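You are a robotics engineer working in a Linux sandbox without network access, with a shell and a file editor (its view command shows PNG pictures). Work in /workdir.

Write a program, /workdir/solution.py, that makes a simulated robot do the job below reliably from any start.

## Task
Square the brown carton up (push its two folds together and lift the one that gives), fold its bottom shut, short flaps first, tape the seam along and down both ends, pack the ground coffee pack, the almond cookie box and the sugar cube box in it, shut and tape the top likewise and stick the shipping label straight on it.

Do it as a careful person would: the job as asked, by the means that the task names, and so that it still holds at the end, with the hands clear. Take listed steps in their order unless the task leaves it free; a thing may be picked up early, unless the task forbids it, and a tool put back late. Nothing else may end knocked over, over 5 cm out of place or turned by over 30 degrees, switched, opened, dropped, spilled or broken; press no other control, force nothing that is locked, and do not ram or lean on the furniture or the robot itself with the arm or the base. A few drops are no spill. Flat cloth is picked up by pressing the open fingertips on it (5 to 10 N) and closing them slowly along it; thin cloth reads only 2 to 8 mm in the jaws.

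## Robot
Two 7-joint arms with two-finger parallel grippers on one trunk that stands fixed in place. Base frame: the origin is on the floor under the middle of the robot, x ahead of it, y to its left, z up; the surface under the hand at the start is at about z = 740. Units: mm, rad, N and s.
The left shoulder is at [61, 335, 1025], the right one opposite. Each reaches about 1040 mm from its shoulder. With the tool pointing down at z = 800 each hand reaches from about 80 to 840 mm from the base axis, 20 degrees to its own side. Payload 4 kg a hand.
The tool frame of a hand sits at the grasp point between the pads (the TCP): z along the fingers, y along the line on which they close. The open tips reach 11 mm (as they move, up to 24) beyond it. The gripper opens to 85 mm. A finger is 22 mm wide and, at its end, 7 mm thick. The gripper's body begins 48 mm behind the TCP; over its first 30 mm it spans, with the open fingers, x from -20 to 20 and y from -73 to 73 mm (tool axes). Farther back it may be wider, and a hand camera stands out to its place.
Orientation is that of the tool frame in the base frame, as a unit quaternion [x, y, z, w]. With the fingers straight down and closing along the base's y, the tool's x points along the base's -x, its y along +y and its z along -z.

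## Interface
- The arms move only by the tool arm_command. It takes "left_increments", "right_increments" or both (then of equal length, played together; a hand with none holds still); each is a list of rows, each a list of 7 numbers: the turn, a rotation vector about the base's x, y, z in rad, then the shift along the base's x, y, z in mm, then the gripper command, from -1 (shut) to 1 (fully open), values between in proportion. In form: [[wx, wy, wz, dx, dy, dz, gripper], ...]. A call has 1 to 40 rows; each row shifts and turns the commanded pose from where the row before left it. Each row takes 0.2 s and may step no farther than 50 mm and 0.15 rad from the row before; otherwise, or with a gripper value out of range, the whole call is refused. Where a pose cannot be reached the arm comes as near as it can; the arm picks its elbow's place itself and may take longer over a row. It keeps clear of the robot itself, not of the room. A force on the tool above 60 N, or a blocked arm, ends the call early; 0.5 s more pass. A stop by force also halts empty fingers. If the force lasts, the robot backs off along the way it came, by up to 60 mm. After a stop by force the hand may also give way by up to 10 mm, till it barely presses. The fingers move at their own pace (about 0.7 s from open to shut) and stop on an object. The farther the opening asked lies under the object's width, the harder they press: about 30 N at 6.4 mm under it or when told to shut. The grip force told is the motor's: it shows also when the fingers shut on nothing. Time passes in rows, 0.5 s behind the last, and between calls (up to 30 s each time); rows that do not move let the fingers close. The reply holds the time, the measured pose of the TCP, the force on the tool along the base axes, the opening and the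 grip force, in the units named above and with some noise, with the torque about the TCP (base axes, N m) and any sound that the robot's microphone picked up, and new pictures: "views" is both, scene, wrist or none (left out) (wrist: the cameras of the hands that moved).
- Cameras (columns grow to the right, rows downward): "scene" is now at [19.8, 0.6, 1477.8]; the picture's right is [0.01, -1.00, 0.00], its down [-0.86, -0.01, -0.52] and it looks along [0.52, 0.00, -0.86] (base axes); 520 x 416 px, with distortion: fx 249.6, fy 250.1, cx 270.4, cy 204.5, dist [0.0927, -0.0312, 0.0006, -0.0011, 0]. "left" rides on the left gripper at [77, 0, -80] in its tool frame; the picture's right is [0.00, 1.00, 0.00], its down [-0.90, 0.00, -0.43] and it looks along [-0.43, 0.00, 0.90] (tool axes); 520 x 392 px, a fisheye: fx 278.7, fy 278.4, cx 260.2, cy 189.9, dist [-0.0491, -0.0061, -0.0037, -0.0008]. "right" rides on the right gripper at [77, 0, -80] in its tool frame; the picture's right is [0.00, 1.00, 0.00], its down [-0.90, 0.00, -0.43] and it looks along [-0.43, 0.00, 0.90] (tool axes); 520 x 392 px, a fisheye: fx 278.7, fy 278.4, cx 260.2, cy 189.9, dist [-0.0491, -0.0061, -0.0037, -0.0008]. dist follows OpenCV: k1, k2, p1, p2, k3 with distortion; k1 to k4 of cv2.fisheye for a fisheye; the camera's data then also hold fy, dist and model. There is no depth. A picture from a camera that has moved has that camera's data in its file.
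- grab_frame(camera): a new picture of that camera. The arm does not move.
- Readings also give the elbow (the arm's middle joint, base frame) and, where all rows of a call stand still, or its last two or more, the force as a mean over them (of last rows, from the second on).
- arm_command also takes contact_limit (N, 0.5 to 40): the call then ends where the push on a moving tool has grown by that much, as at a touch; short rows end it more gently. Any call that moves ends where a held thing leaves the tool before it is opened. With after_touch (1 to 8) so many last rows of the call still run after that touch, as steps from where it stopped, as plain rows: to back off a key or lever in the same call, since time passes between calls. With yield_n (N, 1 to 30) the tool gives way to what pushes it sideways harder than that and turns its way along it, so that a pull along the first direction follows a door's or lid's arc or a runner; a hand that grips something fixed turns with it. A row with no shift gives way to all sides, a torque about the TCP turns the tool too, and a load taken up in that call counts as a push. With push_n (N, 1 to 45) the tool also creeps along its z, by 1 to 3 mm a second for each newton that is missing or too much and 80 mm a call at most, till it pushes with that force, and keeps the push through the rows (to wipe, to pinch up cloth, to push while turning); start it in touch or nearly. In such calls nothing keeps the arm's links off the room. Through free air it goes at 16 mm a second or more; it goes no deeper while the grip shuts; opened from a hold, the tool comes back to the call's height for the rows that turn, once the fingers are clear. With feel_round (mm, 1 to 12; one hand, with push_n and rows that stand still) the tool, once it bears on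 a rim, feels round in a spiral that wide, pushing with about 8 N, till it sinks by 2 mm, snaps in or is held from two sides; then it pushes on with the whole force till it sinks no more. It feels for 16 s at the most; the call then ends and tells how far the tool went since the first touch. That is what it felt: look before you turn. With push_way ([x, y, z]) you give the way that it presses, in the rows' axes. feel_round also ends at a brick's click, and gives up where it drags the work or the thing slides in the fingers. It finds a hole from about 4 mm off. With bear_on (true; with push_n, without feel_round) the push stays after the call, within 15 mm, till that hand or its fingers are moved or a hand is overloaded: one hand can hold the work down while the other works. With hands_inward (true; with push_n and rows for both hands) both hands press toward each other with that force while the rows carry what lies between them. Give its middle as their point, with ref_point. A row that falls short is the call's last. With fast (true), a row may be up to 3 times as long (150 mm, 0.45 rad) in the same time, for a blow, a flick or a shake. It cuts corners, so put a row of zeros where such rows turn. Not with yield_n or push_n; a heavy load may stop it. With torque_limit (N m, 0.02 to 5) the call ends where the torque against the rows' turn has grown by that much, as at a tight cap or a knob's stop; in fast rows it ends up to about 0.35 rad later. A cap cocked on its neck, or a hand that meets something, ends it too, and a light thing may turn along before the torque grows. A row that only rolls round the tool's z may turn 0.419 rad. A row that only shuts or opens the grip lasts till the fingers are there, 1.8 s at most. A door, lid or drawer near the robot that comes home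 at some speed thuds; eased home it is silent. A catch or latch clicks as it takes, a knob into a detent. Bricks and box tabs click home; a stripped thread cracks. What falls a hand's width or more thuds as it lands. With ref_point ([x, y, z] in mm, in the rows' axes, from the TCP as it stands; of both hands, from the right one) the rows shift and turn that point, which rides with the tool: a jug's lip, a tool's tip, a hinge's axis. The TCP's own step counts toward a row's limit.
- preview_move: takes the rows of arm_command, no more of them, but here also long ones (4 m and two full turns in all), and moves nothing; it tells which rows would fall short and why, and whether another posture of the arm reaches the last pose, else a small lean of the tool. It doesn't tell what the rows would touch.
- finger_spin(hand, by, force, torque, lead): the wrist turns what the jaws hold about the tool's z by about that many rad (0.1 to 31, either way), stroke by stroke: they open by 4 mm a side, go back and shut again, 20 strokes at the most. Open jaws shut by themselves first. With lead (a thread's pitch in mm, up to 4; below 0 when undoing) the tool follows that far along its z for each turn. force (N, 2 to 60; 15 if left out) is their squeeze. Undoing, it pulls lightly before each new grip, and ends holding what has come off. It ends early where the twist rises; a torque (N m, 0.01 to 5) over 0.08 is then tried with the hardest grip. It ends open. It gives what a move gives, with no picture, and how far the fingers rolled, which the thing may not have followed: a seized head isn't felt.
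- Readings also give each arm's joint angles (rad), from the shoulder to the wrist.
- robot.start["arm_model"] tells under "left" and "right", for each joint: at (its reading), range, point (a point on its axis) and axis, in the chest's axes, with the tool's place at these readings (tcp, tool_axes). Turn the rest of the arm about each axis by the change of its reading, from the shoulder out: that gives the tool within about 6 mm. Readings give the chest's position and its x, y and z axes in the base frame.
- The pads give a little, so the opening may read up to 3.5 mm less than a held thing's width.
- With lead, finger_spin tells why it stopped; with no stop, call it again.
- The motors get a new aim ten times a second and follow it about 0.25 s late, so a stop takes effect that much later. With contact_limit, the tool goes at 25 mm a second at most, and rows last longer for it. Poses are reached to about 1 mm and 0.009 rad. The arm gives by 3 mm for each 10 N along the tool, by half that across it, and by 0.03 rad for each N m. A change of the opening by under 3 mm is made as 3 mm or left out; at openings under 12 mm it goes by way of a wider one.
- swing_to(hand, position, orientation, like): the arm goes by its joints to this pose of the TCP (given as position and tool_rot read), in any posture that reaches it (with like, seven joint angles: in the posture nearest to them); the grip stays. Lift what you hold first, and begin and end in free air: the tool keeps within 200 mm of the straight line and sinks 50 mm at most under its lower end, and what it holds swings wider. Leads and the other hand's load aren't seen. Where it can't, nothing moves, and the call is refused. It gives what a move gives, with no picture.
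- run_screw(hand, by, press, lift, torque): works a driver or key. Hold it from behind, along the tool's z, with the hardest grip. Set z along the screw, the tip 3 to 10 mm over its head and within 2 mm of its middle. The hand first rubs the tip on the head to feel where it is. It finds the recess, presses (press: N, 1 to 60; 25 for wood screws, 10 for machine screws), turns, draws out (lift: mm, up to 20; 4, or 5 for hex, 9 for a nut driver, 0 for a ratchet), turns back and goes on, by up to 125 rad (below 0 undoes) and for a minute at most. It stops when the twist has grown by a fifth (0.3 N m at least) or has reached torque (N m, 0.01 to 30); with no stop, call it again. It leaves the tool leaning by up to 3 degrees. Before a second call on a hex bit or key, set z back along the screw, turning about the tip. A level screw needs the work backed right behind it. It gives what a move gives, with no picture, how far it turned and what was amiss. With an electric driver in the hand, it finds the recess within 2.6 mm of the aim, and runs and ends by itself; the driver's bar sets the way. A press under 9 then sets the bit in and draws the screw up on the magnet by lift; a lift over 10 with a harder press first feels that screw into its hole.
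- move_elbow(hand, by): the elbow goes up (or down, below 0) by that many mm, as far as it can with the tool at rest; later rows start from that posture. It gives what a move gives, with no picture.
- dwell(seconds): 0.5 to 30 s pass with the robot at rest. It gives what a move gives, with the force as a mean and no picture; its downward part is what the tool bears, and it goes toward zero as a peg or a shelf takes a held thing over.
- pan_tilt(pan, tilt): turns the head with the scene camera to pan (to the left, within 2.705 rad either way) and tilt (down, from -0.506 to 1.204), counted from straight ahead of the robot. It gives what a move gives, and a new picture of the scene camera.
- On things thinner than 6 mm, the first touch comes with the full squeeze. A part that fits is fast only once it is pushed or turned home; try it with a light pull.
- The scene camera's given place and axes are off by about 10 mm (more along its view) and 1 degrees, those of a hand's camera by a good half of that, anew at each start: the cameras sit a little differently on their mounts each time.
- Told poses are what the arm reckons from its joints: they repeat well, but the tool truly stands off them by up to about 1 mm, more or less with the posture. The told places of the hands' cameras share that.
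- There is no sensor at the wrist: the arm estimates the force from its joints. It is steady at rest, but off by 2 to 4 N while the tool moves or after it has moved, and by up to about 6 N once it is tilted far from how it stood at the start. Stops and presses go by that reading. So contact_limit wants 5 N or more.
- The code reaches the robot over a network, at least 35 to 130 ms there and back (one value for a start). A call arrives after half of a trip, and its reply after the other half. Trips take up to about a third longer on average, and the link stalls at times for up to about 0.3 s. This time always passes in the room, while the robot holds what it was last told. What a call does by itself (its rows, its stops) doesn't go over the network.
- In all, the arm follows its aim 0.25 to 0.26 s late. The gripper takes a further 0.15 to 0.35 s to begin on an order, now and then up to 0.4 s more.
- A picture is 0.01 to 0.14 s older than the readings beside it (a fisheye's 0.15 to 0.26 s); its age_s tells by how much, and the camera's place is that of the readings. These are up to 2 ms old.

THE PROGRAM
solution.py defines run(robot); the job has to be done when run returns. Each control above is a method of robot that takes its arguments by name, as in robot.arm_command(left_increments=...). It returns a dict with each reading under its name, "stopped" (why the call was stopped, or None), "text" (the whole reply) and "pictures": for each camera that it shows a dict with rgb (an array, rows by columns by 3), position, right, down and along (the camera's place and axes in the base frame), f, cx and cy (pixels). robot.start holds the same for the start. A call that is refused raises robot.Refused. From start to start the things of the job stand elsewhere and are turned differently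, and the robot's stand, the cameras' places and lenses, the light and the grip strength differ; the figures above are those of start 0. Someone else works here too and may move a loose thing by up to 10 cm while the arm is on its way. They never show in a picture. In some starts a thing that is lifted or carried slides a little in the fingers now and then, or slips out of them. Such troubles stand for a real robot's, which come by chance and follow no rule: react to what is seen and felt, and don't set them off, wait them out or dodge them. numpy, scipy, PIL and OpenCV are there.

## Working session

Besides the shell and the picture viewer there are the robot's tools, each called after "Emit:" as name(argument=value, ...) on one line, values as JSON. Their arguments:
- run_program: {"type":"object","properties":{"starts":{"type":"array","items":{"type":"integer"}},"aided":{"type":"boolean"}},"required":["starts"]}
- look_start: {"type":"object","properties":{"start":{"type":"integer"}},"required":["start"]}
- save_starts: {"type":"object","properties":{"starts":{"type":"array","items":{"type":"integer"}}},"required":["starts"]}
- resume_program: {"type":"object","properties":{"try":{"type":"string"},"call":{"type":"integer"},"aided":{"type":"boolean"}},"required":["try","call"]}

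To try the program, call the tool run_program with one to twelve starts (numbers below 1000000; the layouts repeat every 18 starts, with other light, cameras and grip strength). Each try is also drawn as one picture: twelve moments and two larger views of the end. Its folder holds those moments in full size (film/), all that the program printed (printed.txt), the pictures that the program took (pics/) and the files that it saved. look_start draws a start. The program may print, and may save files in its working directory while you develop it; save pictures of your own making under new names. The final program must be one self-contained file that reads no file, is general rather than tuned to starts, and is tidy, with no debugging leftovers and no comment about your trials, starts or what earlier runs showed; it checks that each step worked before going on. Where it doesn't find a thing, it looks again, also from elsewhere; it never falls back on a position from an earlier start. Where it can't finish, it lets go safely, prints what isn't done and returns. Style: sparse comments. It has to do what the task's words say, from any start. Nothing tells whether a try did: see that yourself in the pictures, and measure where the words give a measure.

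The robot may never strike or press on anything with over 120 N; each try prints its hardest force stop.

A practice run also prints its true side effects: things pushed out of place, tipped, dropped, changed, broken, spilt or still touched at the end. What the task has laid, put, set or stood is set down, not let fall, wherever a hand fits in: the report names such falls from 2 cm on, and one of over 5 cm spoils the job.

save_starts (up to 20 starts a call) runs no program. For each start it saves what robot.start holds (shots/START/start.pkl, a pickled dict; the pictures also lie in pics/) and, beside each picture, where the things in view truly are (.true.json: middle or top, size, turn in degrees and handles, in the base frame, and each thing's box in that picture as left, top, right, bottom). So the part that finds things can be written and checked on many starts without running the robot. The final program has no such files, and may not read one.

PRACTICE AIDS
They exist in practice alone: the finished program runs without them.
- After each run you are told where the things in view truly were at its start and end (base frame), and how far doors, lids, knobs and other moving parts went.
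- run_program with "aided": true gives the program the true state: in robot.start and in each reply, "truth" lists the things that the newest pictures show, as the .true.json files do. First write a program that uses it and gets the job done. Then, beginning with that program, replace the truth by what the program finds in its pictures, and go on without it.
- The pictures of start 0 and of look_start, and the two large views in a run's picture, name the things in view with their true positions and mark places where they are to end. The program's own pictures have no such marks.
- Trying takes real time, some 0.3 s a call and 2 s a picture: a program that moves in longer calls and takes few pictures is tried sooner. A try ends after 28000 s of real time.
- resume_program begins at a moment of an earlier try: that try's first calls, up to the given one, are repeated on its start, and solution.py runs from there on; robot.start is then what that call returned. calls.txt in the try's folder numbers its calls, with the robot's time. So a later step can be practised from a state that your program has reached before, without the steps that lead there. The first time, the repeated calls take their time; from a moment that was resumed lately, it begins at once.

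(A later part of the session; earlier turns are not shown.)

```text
truly, at the start (base frame, mm): brown carton middle [401.0, -117.0, 742.0], turned -80.0 degrees; ground coffee pack middle [268.0, 71.0, 760.0], turned 168.0 degrees; brown carton inside top [357.0, -125.0, 813.0], turned -80.0 degrees; almond cookie box middle [273.0, 234.0, 759.0], turned 123.0 degrees; sugar cube box middle [446.0, 121.0, 755.0], turned -172.0 degrees; shipping label middle [545.0, 132.0, 815.0], turned -78.0 degrees; label feeder middle [574.0, 138.0, 777.0], turned -78.0 degrees; brown carton back top flap middle [511.0, -239.0, 751.0], turned to 0.0 degrees (shut 90.0, open 0.0); brown carton back wall middle [426.0, -254.0, 751.0], turned to 178.0 degrees (shut 90.0, open 0.0); red tape gun middle [461.0, -443.0, 769.0], turned 3.0 degrees; red napkin middle [552.0, 371.0, 748.0], its own corners [[522.0, 498.0, 741.0], [591.0, 316.0, 754.0], [569.0, 418.0, 755.0], [680.0, 365.0, 749.0]], 36% lying open; carton leaflet middle [790.0, -172.0, 873.0], turned -94.0 degrees; brown carton front top flap middle [486.0, -101.0, 742.0], turned to 0.0 degrees (shut 90.0, open 0.0); brown carton back bottom flap middle [341.0, -270.0, 751.0], turned to 0.0 degrees (shut 90.0, open 0.0); brown carton left top flap middle [477.0, -73.0, 748.0], turned to 0.0 degrees (shut 90.0, open 0.0); brown carton left wall middle [396.0, -87.0, 748.0], turned to 2.0 degrees (shut 90.0, open 0.0)
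truly, at the end (base frame, mm): brown carton middle [570.0, -152.0, 861.0], turned 176.0 degrees; ground coffee pack middle [268.0, 71.0, 760.0], turned 168.0 degrees; brown carton inside top [565.0, -223.0, 906.0], turned 176.0 degrees; almond cookie box middle [273.0, 234.0, 759.0], turned 123.0 degrees; sugar cube box middle [446.0, 121.0, 755.0], turned -172.0 degrees; shipping label middle [545.0, 132.0, 815.0], turned -78.0 degrees; brown carton back bottom flap middle [523.0, -296.0, 947.0], turned to -12.9 degrees (shut 90.0, open 0.0); brown carton back wall middle [523.0, -288.0, 861.0], turned to 105.7 degrees (shut 90.0, open 0.0); red tape gun middle [461.0, -443.0, 769.0], turned 3.0 degrees; brown carton right bottom flap middle [445.0, -213.0, 944.0], turned to 0.1 degrees (shut 90.0, open 0.0); red napkin middle [552.0, 371.0, 748.0], its own corners [[522.0, 498.0, 741.0], [591.0, 316.0, 754.0], [569.0, 418.0, 755.0], [680.0, 365.0, 749.0]], 36% lying open; brown carton right wall middle [445.0, -213.0, 861.0], turned to 74.3 degrees (shut 90.0, open 0.0); brown carton left bottom flap middle [644.0, -225.0, 944.0], turned to 7.2 degrees (shut 90.0, open 0.0); brown carton back top flap middle [523.0, -287.0, 775.0], turned to 1.3 degrees (shut 90.0, open 0.0); brown carton front bottom flap middle [570.0, -151.0, 948.0], turned to -0.8 degrees (shut 90.0, open 0.0); brown carton left wall middle [648.0, -227.0, 861.0], turned to 74.3 degrees (shut 90.0, open 0.0)
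truly, parts that move: brown carton back top flap turns from 90 (shut) to 0 (open) degrees: 0 at the start, -0.3 to 1.4 on the way, 1.3 at the end; brown carton back wall turns from 90 (shut) to 0 (open) degrees: 178 at the start, 50.8 to 178 on the way, 105.7 at the end; brown carton front top flap turns from 90 (shut) to 0 (open) degrees: 0 at the start, 0 to 1.2 on the way, 1 at the end; brown carton back bottom flap turns from 90 (shut) to 0 (open) degrees: 0 at the start, -16.9 to 1.1 on the way, -12.9 at the end; brown carton left top flap turns from 90 (shut) to 0 (open) degrees: 0 at the start, 0 to 0 on the way, 0 at the end; brown carton left wall turns from 90 (shut) to 0 (open) degrees: 2 at the start, 2 to 129.2 on the way, 74.3 at the end; brown carton right wall turns from 90 (shut) to 0 (open) degrees: 2 at the start, 2 to 88.1 on the way, 74.3 at the end; brown carton right top flap turns from 90 (shut) to 0 (open) degrees: -0 at the start, -0 to 0.1 on the way, 0.1 at the end
Stopped: a pose is out of reach. Not done: folding the bottom, taping the bottom, turning the carton over, opening the top, packing, folding the top, taping the top, labelling.

start 259: the program ran to its end; ended at 625 s after 306 calls; force stops 0; side effects: none; picture: runs/048_start259/film.png
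truly, at the start (base frame, mm): brown carton middle [422.0, -202.0, 742.0], turned -95.0 degrees; ground coffee pack middle [390.0, 0.0, 760.0], turned 9.0 degrees; brown carton inside top [378.0, -198.0, 813.0], turned -95.0 degrees; almond cookie box middle [277.0, 95.0, 759.0], turned 94.0 degrees; sugar cube box middle [397.0, 121.0, 755.0], turned 80.0 degrees; shipping label middle [540.0, 38.0, 815.0], turned -120.0 degrees; brown carton back top flap middle [496.0, -349.0, 751.0], turned to 0.0 degrees (shut 90.0, open 0.0); label feeder middle [566.0, 23.0, 777.0], turned -120.0 degrees; brown carton back wall middle [410.0, -341.0, 751.0], turned to 178.0 degrees (shut 90.0, open 0.0); red tape gun middle [418.0, -548.0, 769.0], turned -6.0 degrees; red napkin middle [602.0, 271.0, 748.0], its own corners [[572.0, 398.0, 741.0], [641.0, 216.0, 754.0], [619.0, 318.0, 755.0], [730.0, 265.0, 749.0]], 36% lying open; brown carton front top flap middle [508.0, -209.0, 742.0], turned to 0.0 degrees (shut 90.0, open 0.0); carton leaflet middle [760.0, -239.0, 873.0], turned -89.0 degrees; brown carton back bottom flap middle [324.0, -334.0, 751.0], turned to 0.0 degrees (shut 90.0, open 0.0); brown carton left top flap middle [507.0, -179.0, 748.0], turned to 0.0 degrees (shut 90.0, open 0.0); brown carton left wall middle [425.0, -172.0, 748.0], turned to 2.0 degrees (shut 90.0, open 0.0)
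truly, at the end (base frame, mm): brown carton middle [466.0, -142.0, 792.0], turned 17.0 degrees; shipping label middle [481.0, -175.0, 845.0], turned -74.0 degrees; red tape gun middle [419.0, -550.0, 769.0], turned -7.0 degrees; brown carton back top flap middle [503.0, -243.0, 843.0], turned to 90.0 degrees (shut 90.0, open 0.0); brown carton left top flap middle [426.0, -228.0, 839.0], turned to 89.9 degrees (shut 90.0, open 0.0); brown carton back wall middle [514.0, -278.0, 792.0], turned to 92.6 degrees (shut 90.0, open 0.0); red napkin middle [602.0, 271.0, 747.0], its own corners [[572.0, 398.0, 741.0], [641.0, 216.0, 755.0], [619.0, 318.0, 755.0], [730.0, 265.0, 749.0]], 36% lying open; brown carton left wall middle [393.0, -240.0, 792.0], turned to 87.4 degrees (shut 90.0, open 0.0); brown carton front top flap middle [476.0, -176.0, 843.0], turned to 90.2 degrees (shut 90.0, open 0.0); brown carton right top flap middle [553.0, -192.0, 839.0], turned to 89.9 degrees (shut 90.0, open 0.0); brown carton right wall middle [587.0, -180.0, 792.0], turned to 87.4 degrees (shut 90.0, open 0.0)
truly, parts that move: brown carton back top flap turns from 90 (shut) to 0 (open) degrees: 0 at the start, -79.2 to 90.3 on the way, 90 at the end; brown carton back wall turns from 90 (shut) to 0 (open) degrees: 178 at the start, 50.9 to 178 on the way, 92.6 at the end; brown carton front top flap turns from 90 (shut) to 0 (open) degrees: 0 at the start, -74.5 to 90.3 on the way, 90.2 at the end; brown carton back bottom flap turns from 90 (shut) to 0 (open) degrees: 0 at the start, -39 to 90.3 on the way, 90 at the end; brown carton left top flap turns from 90 (shut) to 0 (open) degrees: 0 at the start, 0 to 108.5 on the way, 89.9 at the end; brown carton left wall turns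 from 90 (shut) to 0 (open) degrees: 2 at the start, 2 to 129.1 on the way, 87.4 at the end; brown carton front bottom flap turns from 90 (shut) to 0 (open) degrees: 0 at the start, -41 to 90.3 on the way, 90 at the end; brown carton left bottom flap turns from 90 (shut) to 0 (open) degrees: 0 at the start, 0 to 110.5 on the way, 89.7 at the end

start 260: the program ran to its end; ended at 708 s after 334 calls; force stops 0; side effects: none; picture: runs/048_start260/film.png
truly, at the start (base frame, mm): brown carton middle [636.0, -215.0, 742.0], turned -79.0 degrees; ground coffee pack middle [421.0, 8.0, 760.0], turned -88.0 degrees; brown carton inside top [592.0, -224.0, 813.0], turned -79.0 degrees; almond cookie box middle [393.0, -197.0, 759.0], turned 33.0 degrees; sugar cube box middle [568.0, 13.0, 755.0], turned -75.0 degrees; shipping label middle [706.0, -26.0, 815.0], turned -90.0 degrees; red tape gun middle [531.0, -554.0, 769.0], turned 3.0 degrees; brown carton back bottom flap middle [578.0, -369.0, 751.0], turned to 0.0 degrees (shut 90.0, open 0.0); brown carton back wall middle [663.0, -352.0, 751.0], turned to 178.0 degrees (shut 90.0, open 0.0); brown carton back top flap middle [748.0, -336.0, 751.0], turned to 0.0 degrees (shut 90.0, open 0.0); label feeder middle [736.0, -26.0, 777.0], turned -90.0 degrees; brown carton front bottom flap middle [551.0, -232.0, 742.0], turned to 0.0 degrees (shut 90.0, open 0.0); red napkin middle [702.0, 221.0, 748.0], its own corners [[672.0, 348.0, 741.0], [741.0, 166.0, 754.0], [719.0, 268.0, 755.0], [830.0, 215.0, 749.0]], 36% lying open; brown carton left bottom flap middle [549.0, -201.0, 748.0], turned to 0.0 degrees (shut 90.0, open 0.0); brown carton left wall middle [630.0, -186.0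, 748.0], turned to 2.0 degrees (shut 90.0, open 0.0); carton leaflet middle [888.0, -339.0, 873.0], turned -80.0 degrees
truly, at the end (base frame, mm): brown carton middle [466.0, -150.0, 792.0], turned 17.0 degrees; shipping label middle [481.0, -183.0, 845.0], turned -73.0 degrees; red tape gun middle [533.0, -556.0, 769.0], turned 3.0 degrees; brown carton back top flap middle [504.0, -251.0, 843.0], turned to 90.0 degrees (shut 90.0, open 0.0); brown carton left top flap middle [426.0, -235.0, 839.0], turned to 89.9 degrees (shut 90.0, open 0.0); brown carton back wall middle [514.0, -285.0, 792.0], turned to 92.6 degrees (shut 90.0, open 0.0); brown carton left wall middle [393.0, -248.0, 792.0], turned to 87.4 degrees (shut 90.0, open 0.0); brown carton front top flap middle [476.0, -184.0, 843.0], turned to 90.2 degrees (shut 90.0, open 0.0); brown carton right top flap middle [554.0, -199.0, 839.0], turned to 89.9 degrees (shut 90.0, open 0.0); red napkin middle [702.0, 221.0, 748.0], its own corners [[672.0, 348.0, 741.0], [741.0, 166.0, 754.0], [719.0, 268.0, 755.0], [830.0, 215.0, 749.0]], 36% lying open; brown carton right wall middle [587.0, -187.0, 792.0], turned to 87.4 degrees (shut 90.0, open 0.0)
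truly, parts that move: brown carton back bottom flap turns from 90 (shut) to 0 (open) degrees: 0 at the start, -35.8 to 90.3 on the way, 90 at the end; brown carton back wall turns from 90 (shut) to 0 (open) degrees: 178 at the start, 51.2 to 178 on the way, 92.6 at the end; brown carton back top flap turns from 90 (shut) to 0 (open) degrees: 0 at the start, -78.8 to 90.3 on the way, 90 at the end; brown carton front bottom flap turns from 90 (shut) to 0 (open) degrees: 0 at the start, -43.6 to 90.3 on the way, 90 at the end; brown carton left bottom flap turns from 90 (shut) to 0 (open) degrees: 0 at the start, 0 to 112.1 on the way, 89.7 at the end; brown carton left wall turns from 90 (shut) to 0 (open) degrees: 2 at the start, 2 to 128.8 on the way, 87.4 at the end; brown carton left top flap turns from 90 (shut) to 0 (open) degrees: 0 at the start, 0 to 107 on the way, 89.9 at the end; brown carton front top flap turns from 90 (shut) to 0 (open) degrees: 0 at the start, -77.4 to 90.3 on the way, 90.2 at the end

start 266: the program ran to its end; ended at 685 s after 326 calls; force stops 0; side effects: none; picture: runs/048_start266/film.png
truly, at the start (base frame, mm): brown carton middle [429.0, -135.0, 742.0], turned -72.0 degrees; ground coffee pack middle [381.0, 84.0, 760.0], turned 1.0 degrees; brown carton inside top [387.0, -149.0, 813.0], turned -72.0 degrees; almond cookie box middle [442.0, 238.0, 759.0], turned -100.0 degrees; sugar cube box middle [512.0, 117.0, 755.0], turned 173.0 degrees; shipping label middle [668.0, 101.0, 815.0], turned -93.0 degrees; brown carton back wall middle [473.0, -268.0, 751.0], turned to 178.0 degrees (shut 90.0, open 0.0); brown carton back top flap middle [555.0, -241.0, 751.0], turned to 0.0 degrees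 (shut 90.0, open 0.0); brown carton back bottom flap middle [391.0, -295.0, 751.0], turned to 0.0 degrees (shut 90.0, open 0.0); label feeder middle [698.0, 99.0, 777.0], turned -93.0 degrees; red tape gun middle [515.0, -456.0, 769.0], turned 1.0 degrees; brown carton left wall middle [420.0, -107.0, 748.0], turned to 2.0 degrees (shut 90.0, open 0.0); brown carton front top flap middle [511.0, -108.0, 742.0], turned to 0.0 degrees (shut 90.0, open 0.0); brown carton front bottom flap middle [347.0, -162.0, 742.0], turned to 0.0 degrees (shut 90.0, open 0.0); brown carton left top flap middle [498.0, -81.0, 748.0], turned to 0.0 degrees (shut 90.0, open 0.0); brown carton left bottom flap middle [341.0, -133.0, 748.0], turned to 0.0 degrees (shut 90.0, open 0.0)
truly, at the end (base frame, mm): brown carton middle [468.0, -153.0, 792.0], turned 18.0 degrees; shipping label middle [484.0, -186.0, 845.0], turned -73.0 degrees; red tape gun middle [516.0, -457.0, 769.0], turned 0.0 degrees; brown carton back top flap middle [507.0, -254.0, 843.0], turned to 90.1 degrees (shut 90.0, open 0.0); brown carton left top flap middle [429.0, -239.0, 839.0], turned to 89.9 degrees (shut 90.0, open 0.0); brown carton back wall middle [517.0, -288.0, 792.0], turned to 92.5 degrees (shut 90.0, open 0.0); brown carton left wall middle [396.0, -251.0, 792.0], turned to 87.5 degrees (shut 90.0, open 0.0); red napkin middle [652.0, 371.0, 747.0], its own corners [[622.0, 498.0, 741.0], [691.0, 316.0, 755.0], [669.0, 418.0, 755.0], [780.0, 365.0, 749.0]], 37% lying open; brown carton front top flap middle [479.0, -187.0, 843.0], turned to 90.2 degrees (shut 90.0, open 0.0); brown carton right top flap middle [556.0, -202.0, 839.0], turned to 89.9 degrees (shut 90.0, open 0.0); brown carton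 right wall middle [590.0, -190.0, 792.0], turned to 87.5 degrees (shut 90.0, open 0.0)
truly, parts that move: brown carton back wall turns from 90 (shut) to 0 (open) degrees: 178 at the start, 51.1 to 178 on the way, 92.5 at the end; brown carton back top flap turns from 90 (shut) to 0 (open) degrees: 0 at the start, -77.8 to 90.3 on the way, 90.1 at the end; brown carton back bottom flap turns from 90 (shut) to 0 (open) degrees: 0 at the start, -29.3 to 90.3 on the way, 90 at the end; brown carton left wall turns from 90 (shut) to 0 (open) degrees: 2 at the start, 2 to 128.9 on the way, 87.5 at the end; brown carton front top flap turns from 90 (shut) to 0 (open) degrees: 0 at the start, -77.8 to 90.3 on the way, 90.2 at the end; brown carton front bottom flap turns from 90 (shut) to 0 (open) degrees: 0 at the start, -49.2 to 90.3 on the way, 90 at the end; brown carton left top flap turns from 90 (shut) to 0 (open) degrees: 0 at the start, 0 to 108.1 on the way, 89.9 at the end; brown carton left bottom flap turns from 90 (shut) to 0 (open) degrees: 0 at the start, 0 to 111.7 on the way, 89.7 at the end

start 267: the program ran to its end; ended at 693 s after 328 calls; force stops 0; side effects: none; picture: runs/048_start267/film.png
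truly, at the start (base frame, mm): brown carton middle [429.0, -149.0, 742.0], turned -76.0 degrees; ground coffee pack middle [433.0, 23.0, 760.0], turned -11.0 degrees; brown carton inside top [386.0, -159.0, 813.0], turned -76.0 degrees; almond cookie box middle [487.0, 151.0, 759.0], turned -131.0 degrees; sugar cube box middle [725.0, -33.0, 755.0], turned -152.0 degrees; shipping label middle [697.0, 102.0, 815.0], turned -77.0 degrees; brown carton back wall middle [462.0, -285.0, 751.0], turned to 178.0 degrees (shut 90.0, open 0.0); brown carton back bottom flap middle [378.0, -305.0, 751.0], turned to 0.0 degrees (shut 90.0, open 0.0); brown carton back top flap middle [546.0, -265.0, 751.0], turned to 0.0 degrees (shut 90.0, open 0.0); red tape gun middle [514.0, -463.0, 769.0], turned 6.0 degrees; brown carton left wall middle [422.0, -120.0, 748.0], turned to 2.0 degrees (shut 90.0, open 0.0); brown carton front bottom flap middle [345.0, -169.0, 742.0], turned to 0.0 degrees (shut 90.0, open 0.0); brown carton front top flap middle [513.0, -129.0, 742.0], turned to 0.0 degrees (shut 90.0, open 0.0); label feeder middle [726.0, 109.0, 777.0], turned -77.0 degrees; brown carton left bottom flap middle [342.0, -139.0, 748.0], turned to 0.0 degrees (shut 90.0, open 0.0); brown carton left top flap middle [502.0, -100.0, 748.0], turned to 0.0 degrees (shut 90.0, open 0.0)
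truly, at the end (base frame, mm): brown carton middle [501.0, -160.0, 792.0], turned 5.0 degrees; shipping label middle [510.0, -193.0, 845.0], turned -85.0 degrees; red tape gun middle [512.0, -482.0, 769.0], turned 8.0 degrees; brown carton back top flap middle [517.0, -267.0, 843.0], turned to 89.9 degrees (shut 90.0, open 0.0); brown carton back wall middle [520.0, -303.0, 792.0], turned to 92.6 degrees (shut 90.0, open 0.0); brown carton left top flap middle [444.0, -236.0, 839.0], turned to 89.8 degrees (shut 90.0, open 0.0); brown carton right top flap middle [576.0, -227.0, 839.0], turned to 89.8 degrees (shut 90.0, open 0.0); brown carton left wall middle [409.0, -240.0, 792.0], turned to 87.4 degrees (shut 90.0, open 0.0); brown carton front top flap middle [504.0, -196.0, 843.0], turned to 90.1 degrees (shut 90.0, open 0.0); red napkin middle [702.0, 321.0, 748.0], its own corners [[672.0, 448.0, 741.0], [741.0, 266.0, 754.0], [719.0, 368.0, 755.0], [830.0, 315.0, 749.0]], 36% lying open; brown carton right wall middle [612.0, -222.0, 792.0], turned to 87.4 degrees (shut 90.0, open 0.0)
truly, parts that move: brown carton back wall turns from 90 (shut) to 0 (open) degrees: 178 at the start, 51 to 178 on the way, 92.6 at the end; brown carton back bottom flap turns from 90 (shut) to 0 (open) degrees: 0 at the start, -29.9 to 90.3 on the way, 90 at the end; brown carton back top flap turns from 90 (shut) to 0 (open) degrees: 0 at the start, -77 to 90.3 on the way, 89.9 at the end; brown carton left wall turns from 90 (shut) to 0 (open) degrees: 2 at the start, 2 to 129 on the way, 87.4 at the end; brown carton front bottom flap turns from 90 (shut) to 0 (open) degrees: 0 at the start, -48 to 90.3 on the way, 90 at the end; brown carton front top flap turns from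 90 (shut) to 0 (open) degrees: 0 at the start, -77.3 to 90.3 on the way, 90.1 at the end; brown carton left bottom flap turns from 90 (shut) to 0 (open) degrees: 0 at the start, 0 to 110.9 on the way, 89.7 at the end; brown carton left top flap turns from 90 (shut) to 0 (open) degrees: 0 at the start, -0.1 to 107.4 on the way, 89.8 at the end

start 257: the program ran to its end; ended at 637 s after 315 calls; force stops 0; side effects: none; picture: runs/048_start257/film.png
truly, at the start (base frame, mm): brown carton middle [567.0, -167.0, 742.0], turned -59.0 degrees; ground coffee pack middle [494.0, 28.0, 760.0], turned 9.0 degrees; brown carton inside top [529.0, -190.0, 813.0], turned -59.0 degrees; almond cookie box middle [498.0, 163.0, 759.0], turned 93.0 degrees; sugar cube box middle [614.0, 103.0, 755.0], turned -106.0 degrees; shipping label middle [706.0, 77.0, 815.0], turned -94.0 degrees; brown carton left bottom flap middle [481.0, -184.0, 748.0], turned to 0.0 degrees (shut 90.0, open 0.0); brown carton front bottom flap middle [494.0, -212.0, 742.0], turned to 0.0 degrees (shut 90.0, open 0.0); brown carton back bottom flap middle [567.0, -331.0, 751.0], turned to 0.0 degrees (shut 90.0, open 0.0); brown carton left wall middle [552.0, -141.0, 748.0], turned to 2.0 degrees (shut 90.0, open 0.0); label feeder middle [736.0, 75.0, 777.0], turned -94.0 degrees; brown carton back wall middle [640.0, -286.0, 751.0], turned to 178.0 degrees (shut 90.0, open 0.0); brown carton left top flap middle [622.0, -98.0, 748.0], turned to 0.0 degrees (shut 90.0, open 0.0); brown carton front top flap middle [641.0, -122.0, 742.0], turned to 0.0 degrees (shut 90.0, open 0.0); brown carton back top flap middle [714.0, -241.0, 751.0], turned to 0.0 degrees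 (shut 90.0, open 0.0); red napkin middle [752.0, 321.0, 748.0], its own corners [[722.0, 448.0, 741.0], [791.0, 267.0, 754.0], [769.0, 368.0, 755.0], [880.0, 315.0, 749.0]], 36% lying open
truly, at the end (base frame, mm): brown carton middle [496.0, -113.0, 792.0], turned 16.0 degrees; shipping label middle [509.0, -145.0, 845.0], turned -75.0 degrees; red tape gun middle [606.0, -514.0, 769.0], turned -3.0 degrees; brown carton back top flap middle [532.0, -215.0, 843.0], turned to 90.0 degrees (shut 90.0, open 0.0); brown carton left top flap middle [455.0, -198.0, 839.0], turned to 89.9 degrees (shut 90.0, open 0.0); brown carton back wall middle [541.0, -249.0, 792.0], turned to 92.5 degrees (shut 90.0, open 0.0); brown carton left wall middle [421.0, -209.0, 792.0], turned to 87.5 degrees (shut 90.0, open 0.0); brown carton front top flap middle [506.0, -147.0, 843.0], turned to 90.2 degrees (shut 90.0, open 0.0); brown carton right top flap middle [583.0, -164.0, 839.0], turned to 89.9 degrees (shut 90.0, open 0.0); red napkin middle [752.0, 321.0, 748.0], its own corners [[722.0, 448.0, 741.0], [791.0, 267.0, 754.0], [769.0, 368.0, 755.0], [880.0, 315.0, 749.0]], 36% lying open
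truly, parts that move: brown carton left bottom flap turns from 90 (shut) to 0 (open) degrees: 0 at the start, 0 to 110.7 on the way, 89.7 at the end; brown carton front bottom flap turns from 90 (shut) to 0 (open) degrees: 0 at the start, -25.5 to 90.3 on the way, 90 at the end; brown carton back bottom flap turns from 90 (shut) to 0 (open) degrees: 0 at the start, -51.3 to 90.3 on the way, 90 at the end; brown carton left wall turns from 90 (shut) to 0 (open) degrees: 2 at the start, 2 to 128.2 on the way, 87.5 at the end; brown carton back wall turns from 90 (shut) to 0 (open) degrees: 178 at the start, 51.8 to 178 on the way, 92.5 at the end; brown carton left top flap turns from 90 (shut) to 0 (open) degrees: 0 at the start, 0 to 107.2 on the way, 89.9 at the end; brown carton front top flap turns from 90 (shut) to 0 (open) degrees: 0 at the start, -72.9 to 90.3 on the way, 90.2 at the end; brown carton back top flap turns from 90 (shut) to 0 (open) degrees: 0 at the start, -77.5 to 90.3 on the way, 90 at the end
```

```bash
cd /workdir; grep -v "^        q \|^   T " runs/048_start255/log.txt | awk '/^== 1/{f=1} f' | cut -c1-190 | head -75
```

```text
== 1 squaring the carton  call 59 t=116 
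   try 435 -180 -92 cost 12 ease 0.50
#60 take_folds:1561 t=122 |l 438,-60,849 F1,-0,1 w50 |r 427,-445,851 F0,0,1 w50
   found flat carton 435 -181 -91.7 q 0.93 ERR 0.4 0.7 0.3
#63 take_folds:1564 t=127 |l 438,-63,827 F1,0,1 w50 |r 427,-447,827 F-1,1,1 w50
#64 take_folds:1565 t=130 |l 439,-63,764 F2,1,1 w50 |r 428,-446,766 F-1,-0,-0 w50
#65 take_folds:1566 t=132 |l 439,-72,764 F1,1,-0 w50 |r 427,-438,766 F-1,-2,-1 w50 STOP row 5 (right hand): touch
#66 open_folds:1579 t=135 |l 439,-70,903 F1,9,6 w51 |r 429,-384,765 F-0,-12,-2 w50
   give 9.1
#67 open_folds:1583 t=140 |l 435,-150,950 F1,1,0 w50 |r 428,-409,990 F-1,1,-1 w50
#68 open_tube:1593 t=142 |l 435,-150,950 F1,1,0 w50 |r 434,-202,970 F1,0,-0 w50
#69 open_tube:1594 t=145 |l 435,-150,950 F1,1,0 w50 |r 433,-238,949 F-0,1,-0 w50
#70 open_tube:1596 t=147 |l 437,-90,981 F2,1,0 w50 |r 432,-275,922 F0,2,0 w50
#72 open_tube:1599 t=163 |l 437,-90,981 F2,1,0 w50 |r 436,-158,1012 F-1,1,-3 w50
#73 square:1606 t=167 |l 430,84,1000 F-0,1,1 w85 |r 400,-187,1090 F1,-1,-1 w85
   mount right [ 0.84 -3.44 -2.33  0.    0.   -0.06] [0.03 0.04]
   carton q 0.57 moved -22.0 -62.7 3.9 [7.] 
== 2 standing it bottom up  call 74 t=167 box 411 -249 2.2
   try 490 -210 18 cost 1 ease 0.22
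   posture left 0.13 -> 0.29 [ 0.37  0.74  0.    2.16 -1.97  1.48  1.35]
   posture right 0.11 -> 0.46 [-1.37  1.32 -1.2   1.57 -0.29  1.51  0.36]
#75 carry:1643 t=169 |l 430,84,1030 F1,0,0 w85 |r 400,-187,1090 F1,-0,-1 w85
#76 carry:1643 t=172 |l 430,84,1030 F2,-0,1 w85 |r 415,-386,1029 F0,2,-2 w60
#77 carry:1643 t=173 |l 430,84,1030 F2,0,1 w85 |r 416,-387,1030 F0,3,-3 w60
#78 carry:1643 t=176 |l 406,-110,1030 F2,-0,0 w60 |r 416,-387,1030 F0,2,-3 w60
#79 carry:1643 t=188 |l 405,-111,1030 F0,-1,-0 w60 |r 416,-387,1030 F0,3,-3 w60
#80 carry:1643 t=189 |l 406,-111,956 F2,-0,-1 w60 |r 416,-386,956 F-0,2,-1 w60
#81 carry:1644 t=191 |l 406,-134,896 F2,-1,-1 w60 |r 416,-363,896 F-0,1,-2 w60
#82 carry:1647 t=193 |l 406,-162,896 F3,0,-1 w60 |r 414,-336,896 F-0,0,-2 w60
   squeeze 0.9 at -6
#83 carry:1647 t=195 |l 407,-165,896 F2,1,-0 w60 |r 414,-332,896 F0,-0,-2 w60
   squeeze 1.4 at -10
#84 carry:1647 t=196 |l 407,-170,896 F1,1,0 w60 |r 414,-327,896 F1,0,-2 w60
   squeeze 0.9 at -14
FAILED the hands don't hold the carton | run:2097 stand:1671 carry:1653
#85 let_go:2078 t=198 |l 407,-170,1090 F2,-1,-2 w60 |r 414,-327,896 F1,1,-2 w60
#86 let_go:2078 t=199 |l 407,-170,1090 F2,-1,-2 w60 |r 414,-327,1091 F-1,2,-3 w60
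#87 let_go:2081 t=203 |l 449,380,1060 F1,-1,1 w85 |r 451,-500,1060 F-0,-0,1 w85
```

```bash
cd /workdir; grep -v "^        q " runs/048_start256/log.txt | awk '/^== 2/{f=1} f' | cut -c1-190 | head -75
```

```text
== 2 standing it bottom up  call 48 t=114 box 404 -81 4.3
   try 490 -210 18 cost 1 ease 0.22
   posture left -0.08 -> 0.20 [-0.34  0.75 -0.3   2.3  -1.51  1.37  1.45]
   posture right -0.14 -> 0.44 [-1.17  1.26 -1.2   1.91 -0.46  1.06  0.51]
#49 carry:1643 t=116 |l 430,184,1030 F1,-1,-1 w85 |r 372,-89,1090 F1,-1,2 w85
#50 carry:1643 t=120 |l 430,183,1029 F1,-1,-0 w85 |r 413,-219,1031 F-1,-4,3 w60
#51 carry:1643 t=123 |l 430,183,1029 F1,-1,-0 w85 |r 414,-218,1030 F-2,-4,2 w60
#52 carry:1643 t=126 |l 393,56,1030 F-1,-0,2 w60 |r 414,-219,1030 F-3,-5,2 w60
#53 carry:1643 t=134 |l 394,57,1030 F0,-1,2 w60 |r 414,-219,1030 F-3,-5,2 w60
#54 carry:1643 t=135 |l 394,56,956 F0,-1,2 w60 |r 414,-219,955 F-2,-2,1 w60
#55 carry:1644 t=137 |l 395,34,896 F1,-0,1 w60 |r 412,-196,897 F-2,-3,2 w60
#56 carry:1647 t=139 |l 399,11,896 F0,12,2 w61 |r 411,-172,897 F-2,-16,1 w61
   squeeze 12.8 at -6
#57 carry:1656 t=142 |l 419,6,998 F-1,13,0 w61 |r 434,-181,1000 F-3,-15,-1 w61
   give 10.9
#58 carry:1656 t=145 |l 467,-39,983 F-3,15,-0 w61 |r 500,-224,986 F2,-18,0 w61
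   give 17.6
#59 carry:1656 t=148 |l 514,-105,882 F-6,16,0 w61 |r 568,-285,887 F4,-19,2 w61
   give 20.4
#60 carry:1662 t=149 |l 514,-105,875 F-6,18,10 w62 |r 569,-286,878 F4,-19,9 w62
#61 carry:1665 t=150 |l 508,-96,873 F-1,-3,0 w60 |r 571,-293,873 F1,-1,-0 w60 STOP row 3 (left hand): the held thing left the tool; the commanded pose is now the measured one
#62 carry:1665 t=151 |l 507,-95,872 F-0,-1,-0 w60 |r 571,-293,872 F0,-1,0 w60
#63 carry:1666 t=153 |l 492,-46,1003 F-0,0,-0 w60 |r 587,-343,1004 F0,-2,-1 w60
   posture right 0.14 -> 0.24 [-0.78  0.4  -1.5   1.51  0.47  1.42 -0.4 ]
   posture left 0.10 -> 0.41 [-0.09  0.85 -1.5   1.48  0.85  1.58 -1.37]
#64 see_open:1633 t=154 |l 491,-46,1090 F-0,0,-1 w60 |r 587,-342,1003 F-0,-2,-1 w60
#65 see_open:1633 t=164 |l 430,60,1090 F-1,-2,0 w60 |r 587,-343,1004 F-1,-2,-2 w60
#66 see_open:1633 t=167 |l 430,60,1090 F-0,-1,1 w60 |r 457,-220,1123 F2,-2,2 w85
#67 see_open:1633 t=169 |l 430,60,1090 F-0,-1,0 w60 |r 456,-221,1123 F0,-3,0 w85
#68 see_open:1633 t=170 |l 431,60,1003 F-0,-2,1 w85 |r 457,-220,1123 F0,-3,1 w85
   carton q 0.94 moved 42.7 -27.6 0.2 [-18.  10.  29.  38.  -4.] ERR 38.1 -27.9 -0.1
   T seen c=472,-140,861 yaw=-162.0 tilt=90 bb=-0 bw=92 fb=0 ft=1 lb=0 lw=88 rb=0 rt=0 rw=88
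== 3 folding the bottom  call 69 t=170 box 539 -223 17.9
#70 spread:1693 t=174 |l 505,-118,1042 F-1,-1,2 w30 |r 574,-329,1042 F0,-2,1 w30
#71 spread:1694 t=176 |l 520,-165,982 F-1,0,1 w30 |r 558,-279,1002 F-4,-4,36 w31
#72 spread:1695 t=179 |l 507,-122,978 F-1,-2,1 w30 |r 572,-325,979 F0,-3,1 w30
#73 spread:1697 t=181 |l 514,-146,1064 F-1,-0,-0 w30 |r 564,-301,1065 F2,-2,-0 w30
#74 see_open:1633 t=184 |l 430,47,1065 F0,-1,-0 w85 |r 506,-233,1124 F1,-4,1 w85
   carton q 0.95 moved 23.0 -3.0 -5.5 [-14.  18.  30.  59.  -0.] ERR 53.6 -46.5 -7.6
   T seen c=471,-126,861 yaw=-160.0 tilt=90 bb=-16 bt=-0 bw=94 fb=-1 ft=1 lb=0 lw=86 rb=0 rw=86
#76 fold_short:1705 t=188 |l 431,-249,1026 F0,-2,2 w0 |r 693,-192,1027 F1,-2,1 w0
#77 fold_short:1706 t=189 |l 432,-246,978 F0,-0,1 w0 |r 692,-190,977 F1,-2,1 w0
#78 fold_short:1707 t=194 |l 508,-230,921 F-1,0,5 w0 |r 616,-208,919 F2,-3,4 w0
#79 fold_short:1710 t=198 |l 530,-77,1026 F0,-2,1 w60 |r 570,-256,1034 F0,-2,0 w85
   carton q 0.95 moved 41.9 -67.4 33.5 [ -17. -107.  -42.   46.   -6.] ERR 99.6 -114.2 34.9
   T seen c=484,-112,861 yaw=-169.0 tilt=90 bb=-17 bt=0 bw=104 fb=-1 ft=1 lb=11 lt=0 lw=76 rb=0 rw=76
#81 fold_short:1712 t=202 |l 522,-183,956 F-0,1,0 w60 |r 644,-301,969 F1,-1,1 w85
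#82 fold_short:1713 t=203 |l 522,-183,956 F-0,1,0 w60 |r 644,-301,899 F0,-2,2 w85
#83 shut:1724 t=206 |l 593,-250,930 F-1,3,2 w61 |r 645,-302,900 F3,-3,3 w85
#84 shut:1726 t=208 |l 592,-251,930 F-1,0,-1 w60 |r 672,-328,1019 F-0,-1,-0 w60
   SHORT right hand : row 5 (row 5: joint 6 at its end (1 is at the shoulder); short by 5.0 mm and 0.035 rad)
FAILED a pose is out of reach | run:2097 <lambda>:2085 shut:1726 go:512 play:507
#85 let_go:2078 t=210 |l 592,-251,1091 F-1,-1,-1 w60 |r 672,-328,1019 F0,-1,-1 w60
#86 let_go:2078 t=211 |l 592,-251,1091 F-1,-0,-1 w60 |r 625,-325,1089 F0,-0,-1 w60
   posture right -0.02 -> 0.40 [-1.2   0.7  -1.5   1.45  0.7   1.62 -0.24]
#87 let_go:2081 t=212 |l 592,-251,1091 F-1,-0,-1 w60 |r 624,-325,1089 F-0,-0,-1 w60
#88 let_go:2081 t=215 |l 448,381,1061 F-0,-1,1 w85 |r 624,-325,1089 F0,0,-0 w60
#89 let_go:2081 t=219 |l 448,381,1061 F-0,-2,1 w85 |r 450,-500,1090 F2,0,1 w60
#90 let_go:2081 t=220 |l 448,381,1061 F-0,-2,1 w85 |r 450,-500,1060 F0,-2,1 w85
```

```bash
cd /workdir; wc -l src/*; ls runs | tail -15; ls runs/048_start256/pics | head -50
```

```text
   145 src/00_base.py
   197 src/05_dbg.py
    85 src/10_arm.py
   159 src/20_bot.py
    65 src/30_shapes.py
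   145 src/40_cam.py
   135 src/42_looks.py
   120 src/44_eyes.py
    58 src/45_truth.py
   202 src/50_paths.py
   163 src/60_plan.py
   667 src/70_job.py
  2141 total
047_start249
047_start250
047_start251
048_start252
048_start253
048_start254
048_start255
048_start256
048_start257
048_start259
048_start260
048_start261
048_start265
048_start266
048_start267
000_left.json
000_left.png
000_right.json
000_right.png
000_scene.json
000_scene.png
003_left.json
003_left.png
004_right.json
004_right.png
005_scene.json
005_scene.png
012_left.json
012_left.png
014_left.json
014_left.png
017_left.json
017_left.png
019_left.json
019_left.png
023_right.json
023_right.png
025_right.json
025_right.png
028_left.json
028_left.png
029_right.json
029_right.png
035_left.json
035_left.png
036_right.json
036_right.png
039_left.json
039_left.png
040_right.json
040_right.png
063_right.json
063_right.png
089_right.json
089_right.png
097_right.json
097_right.png
103_right.json
103_right.png
```

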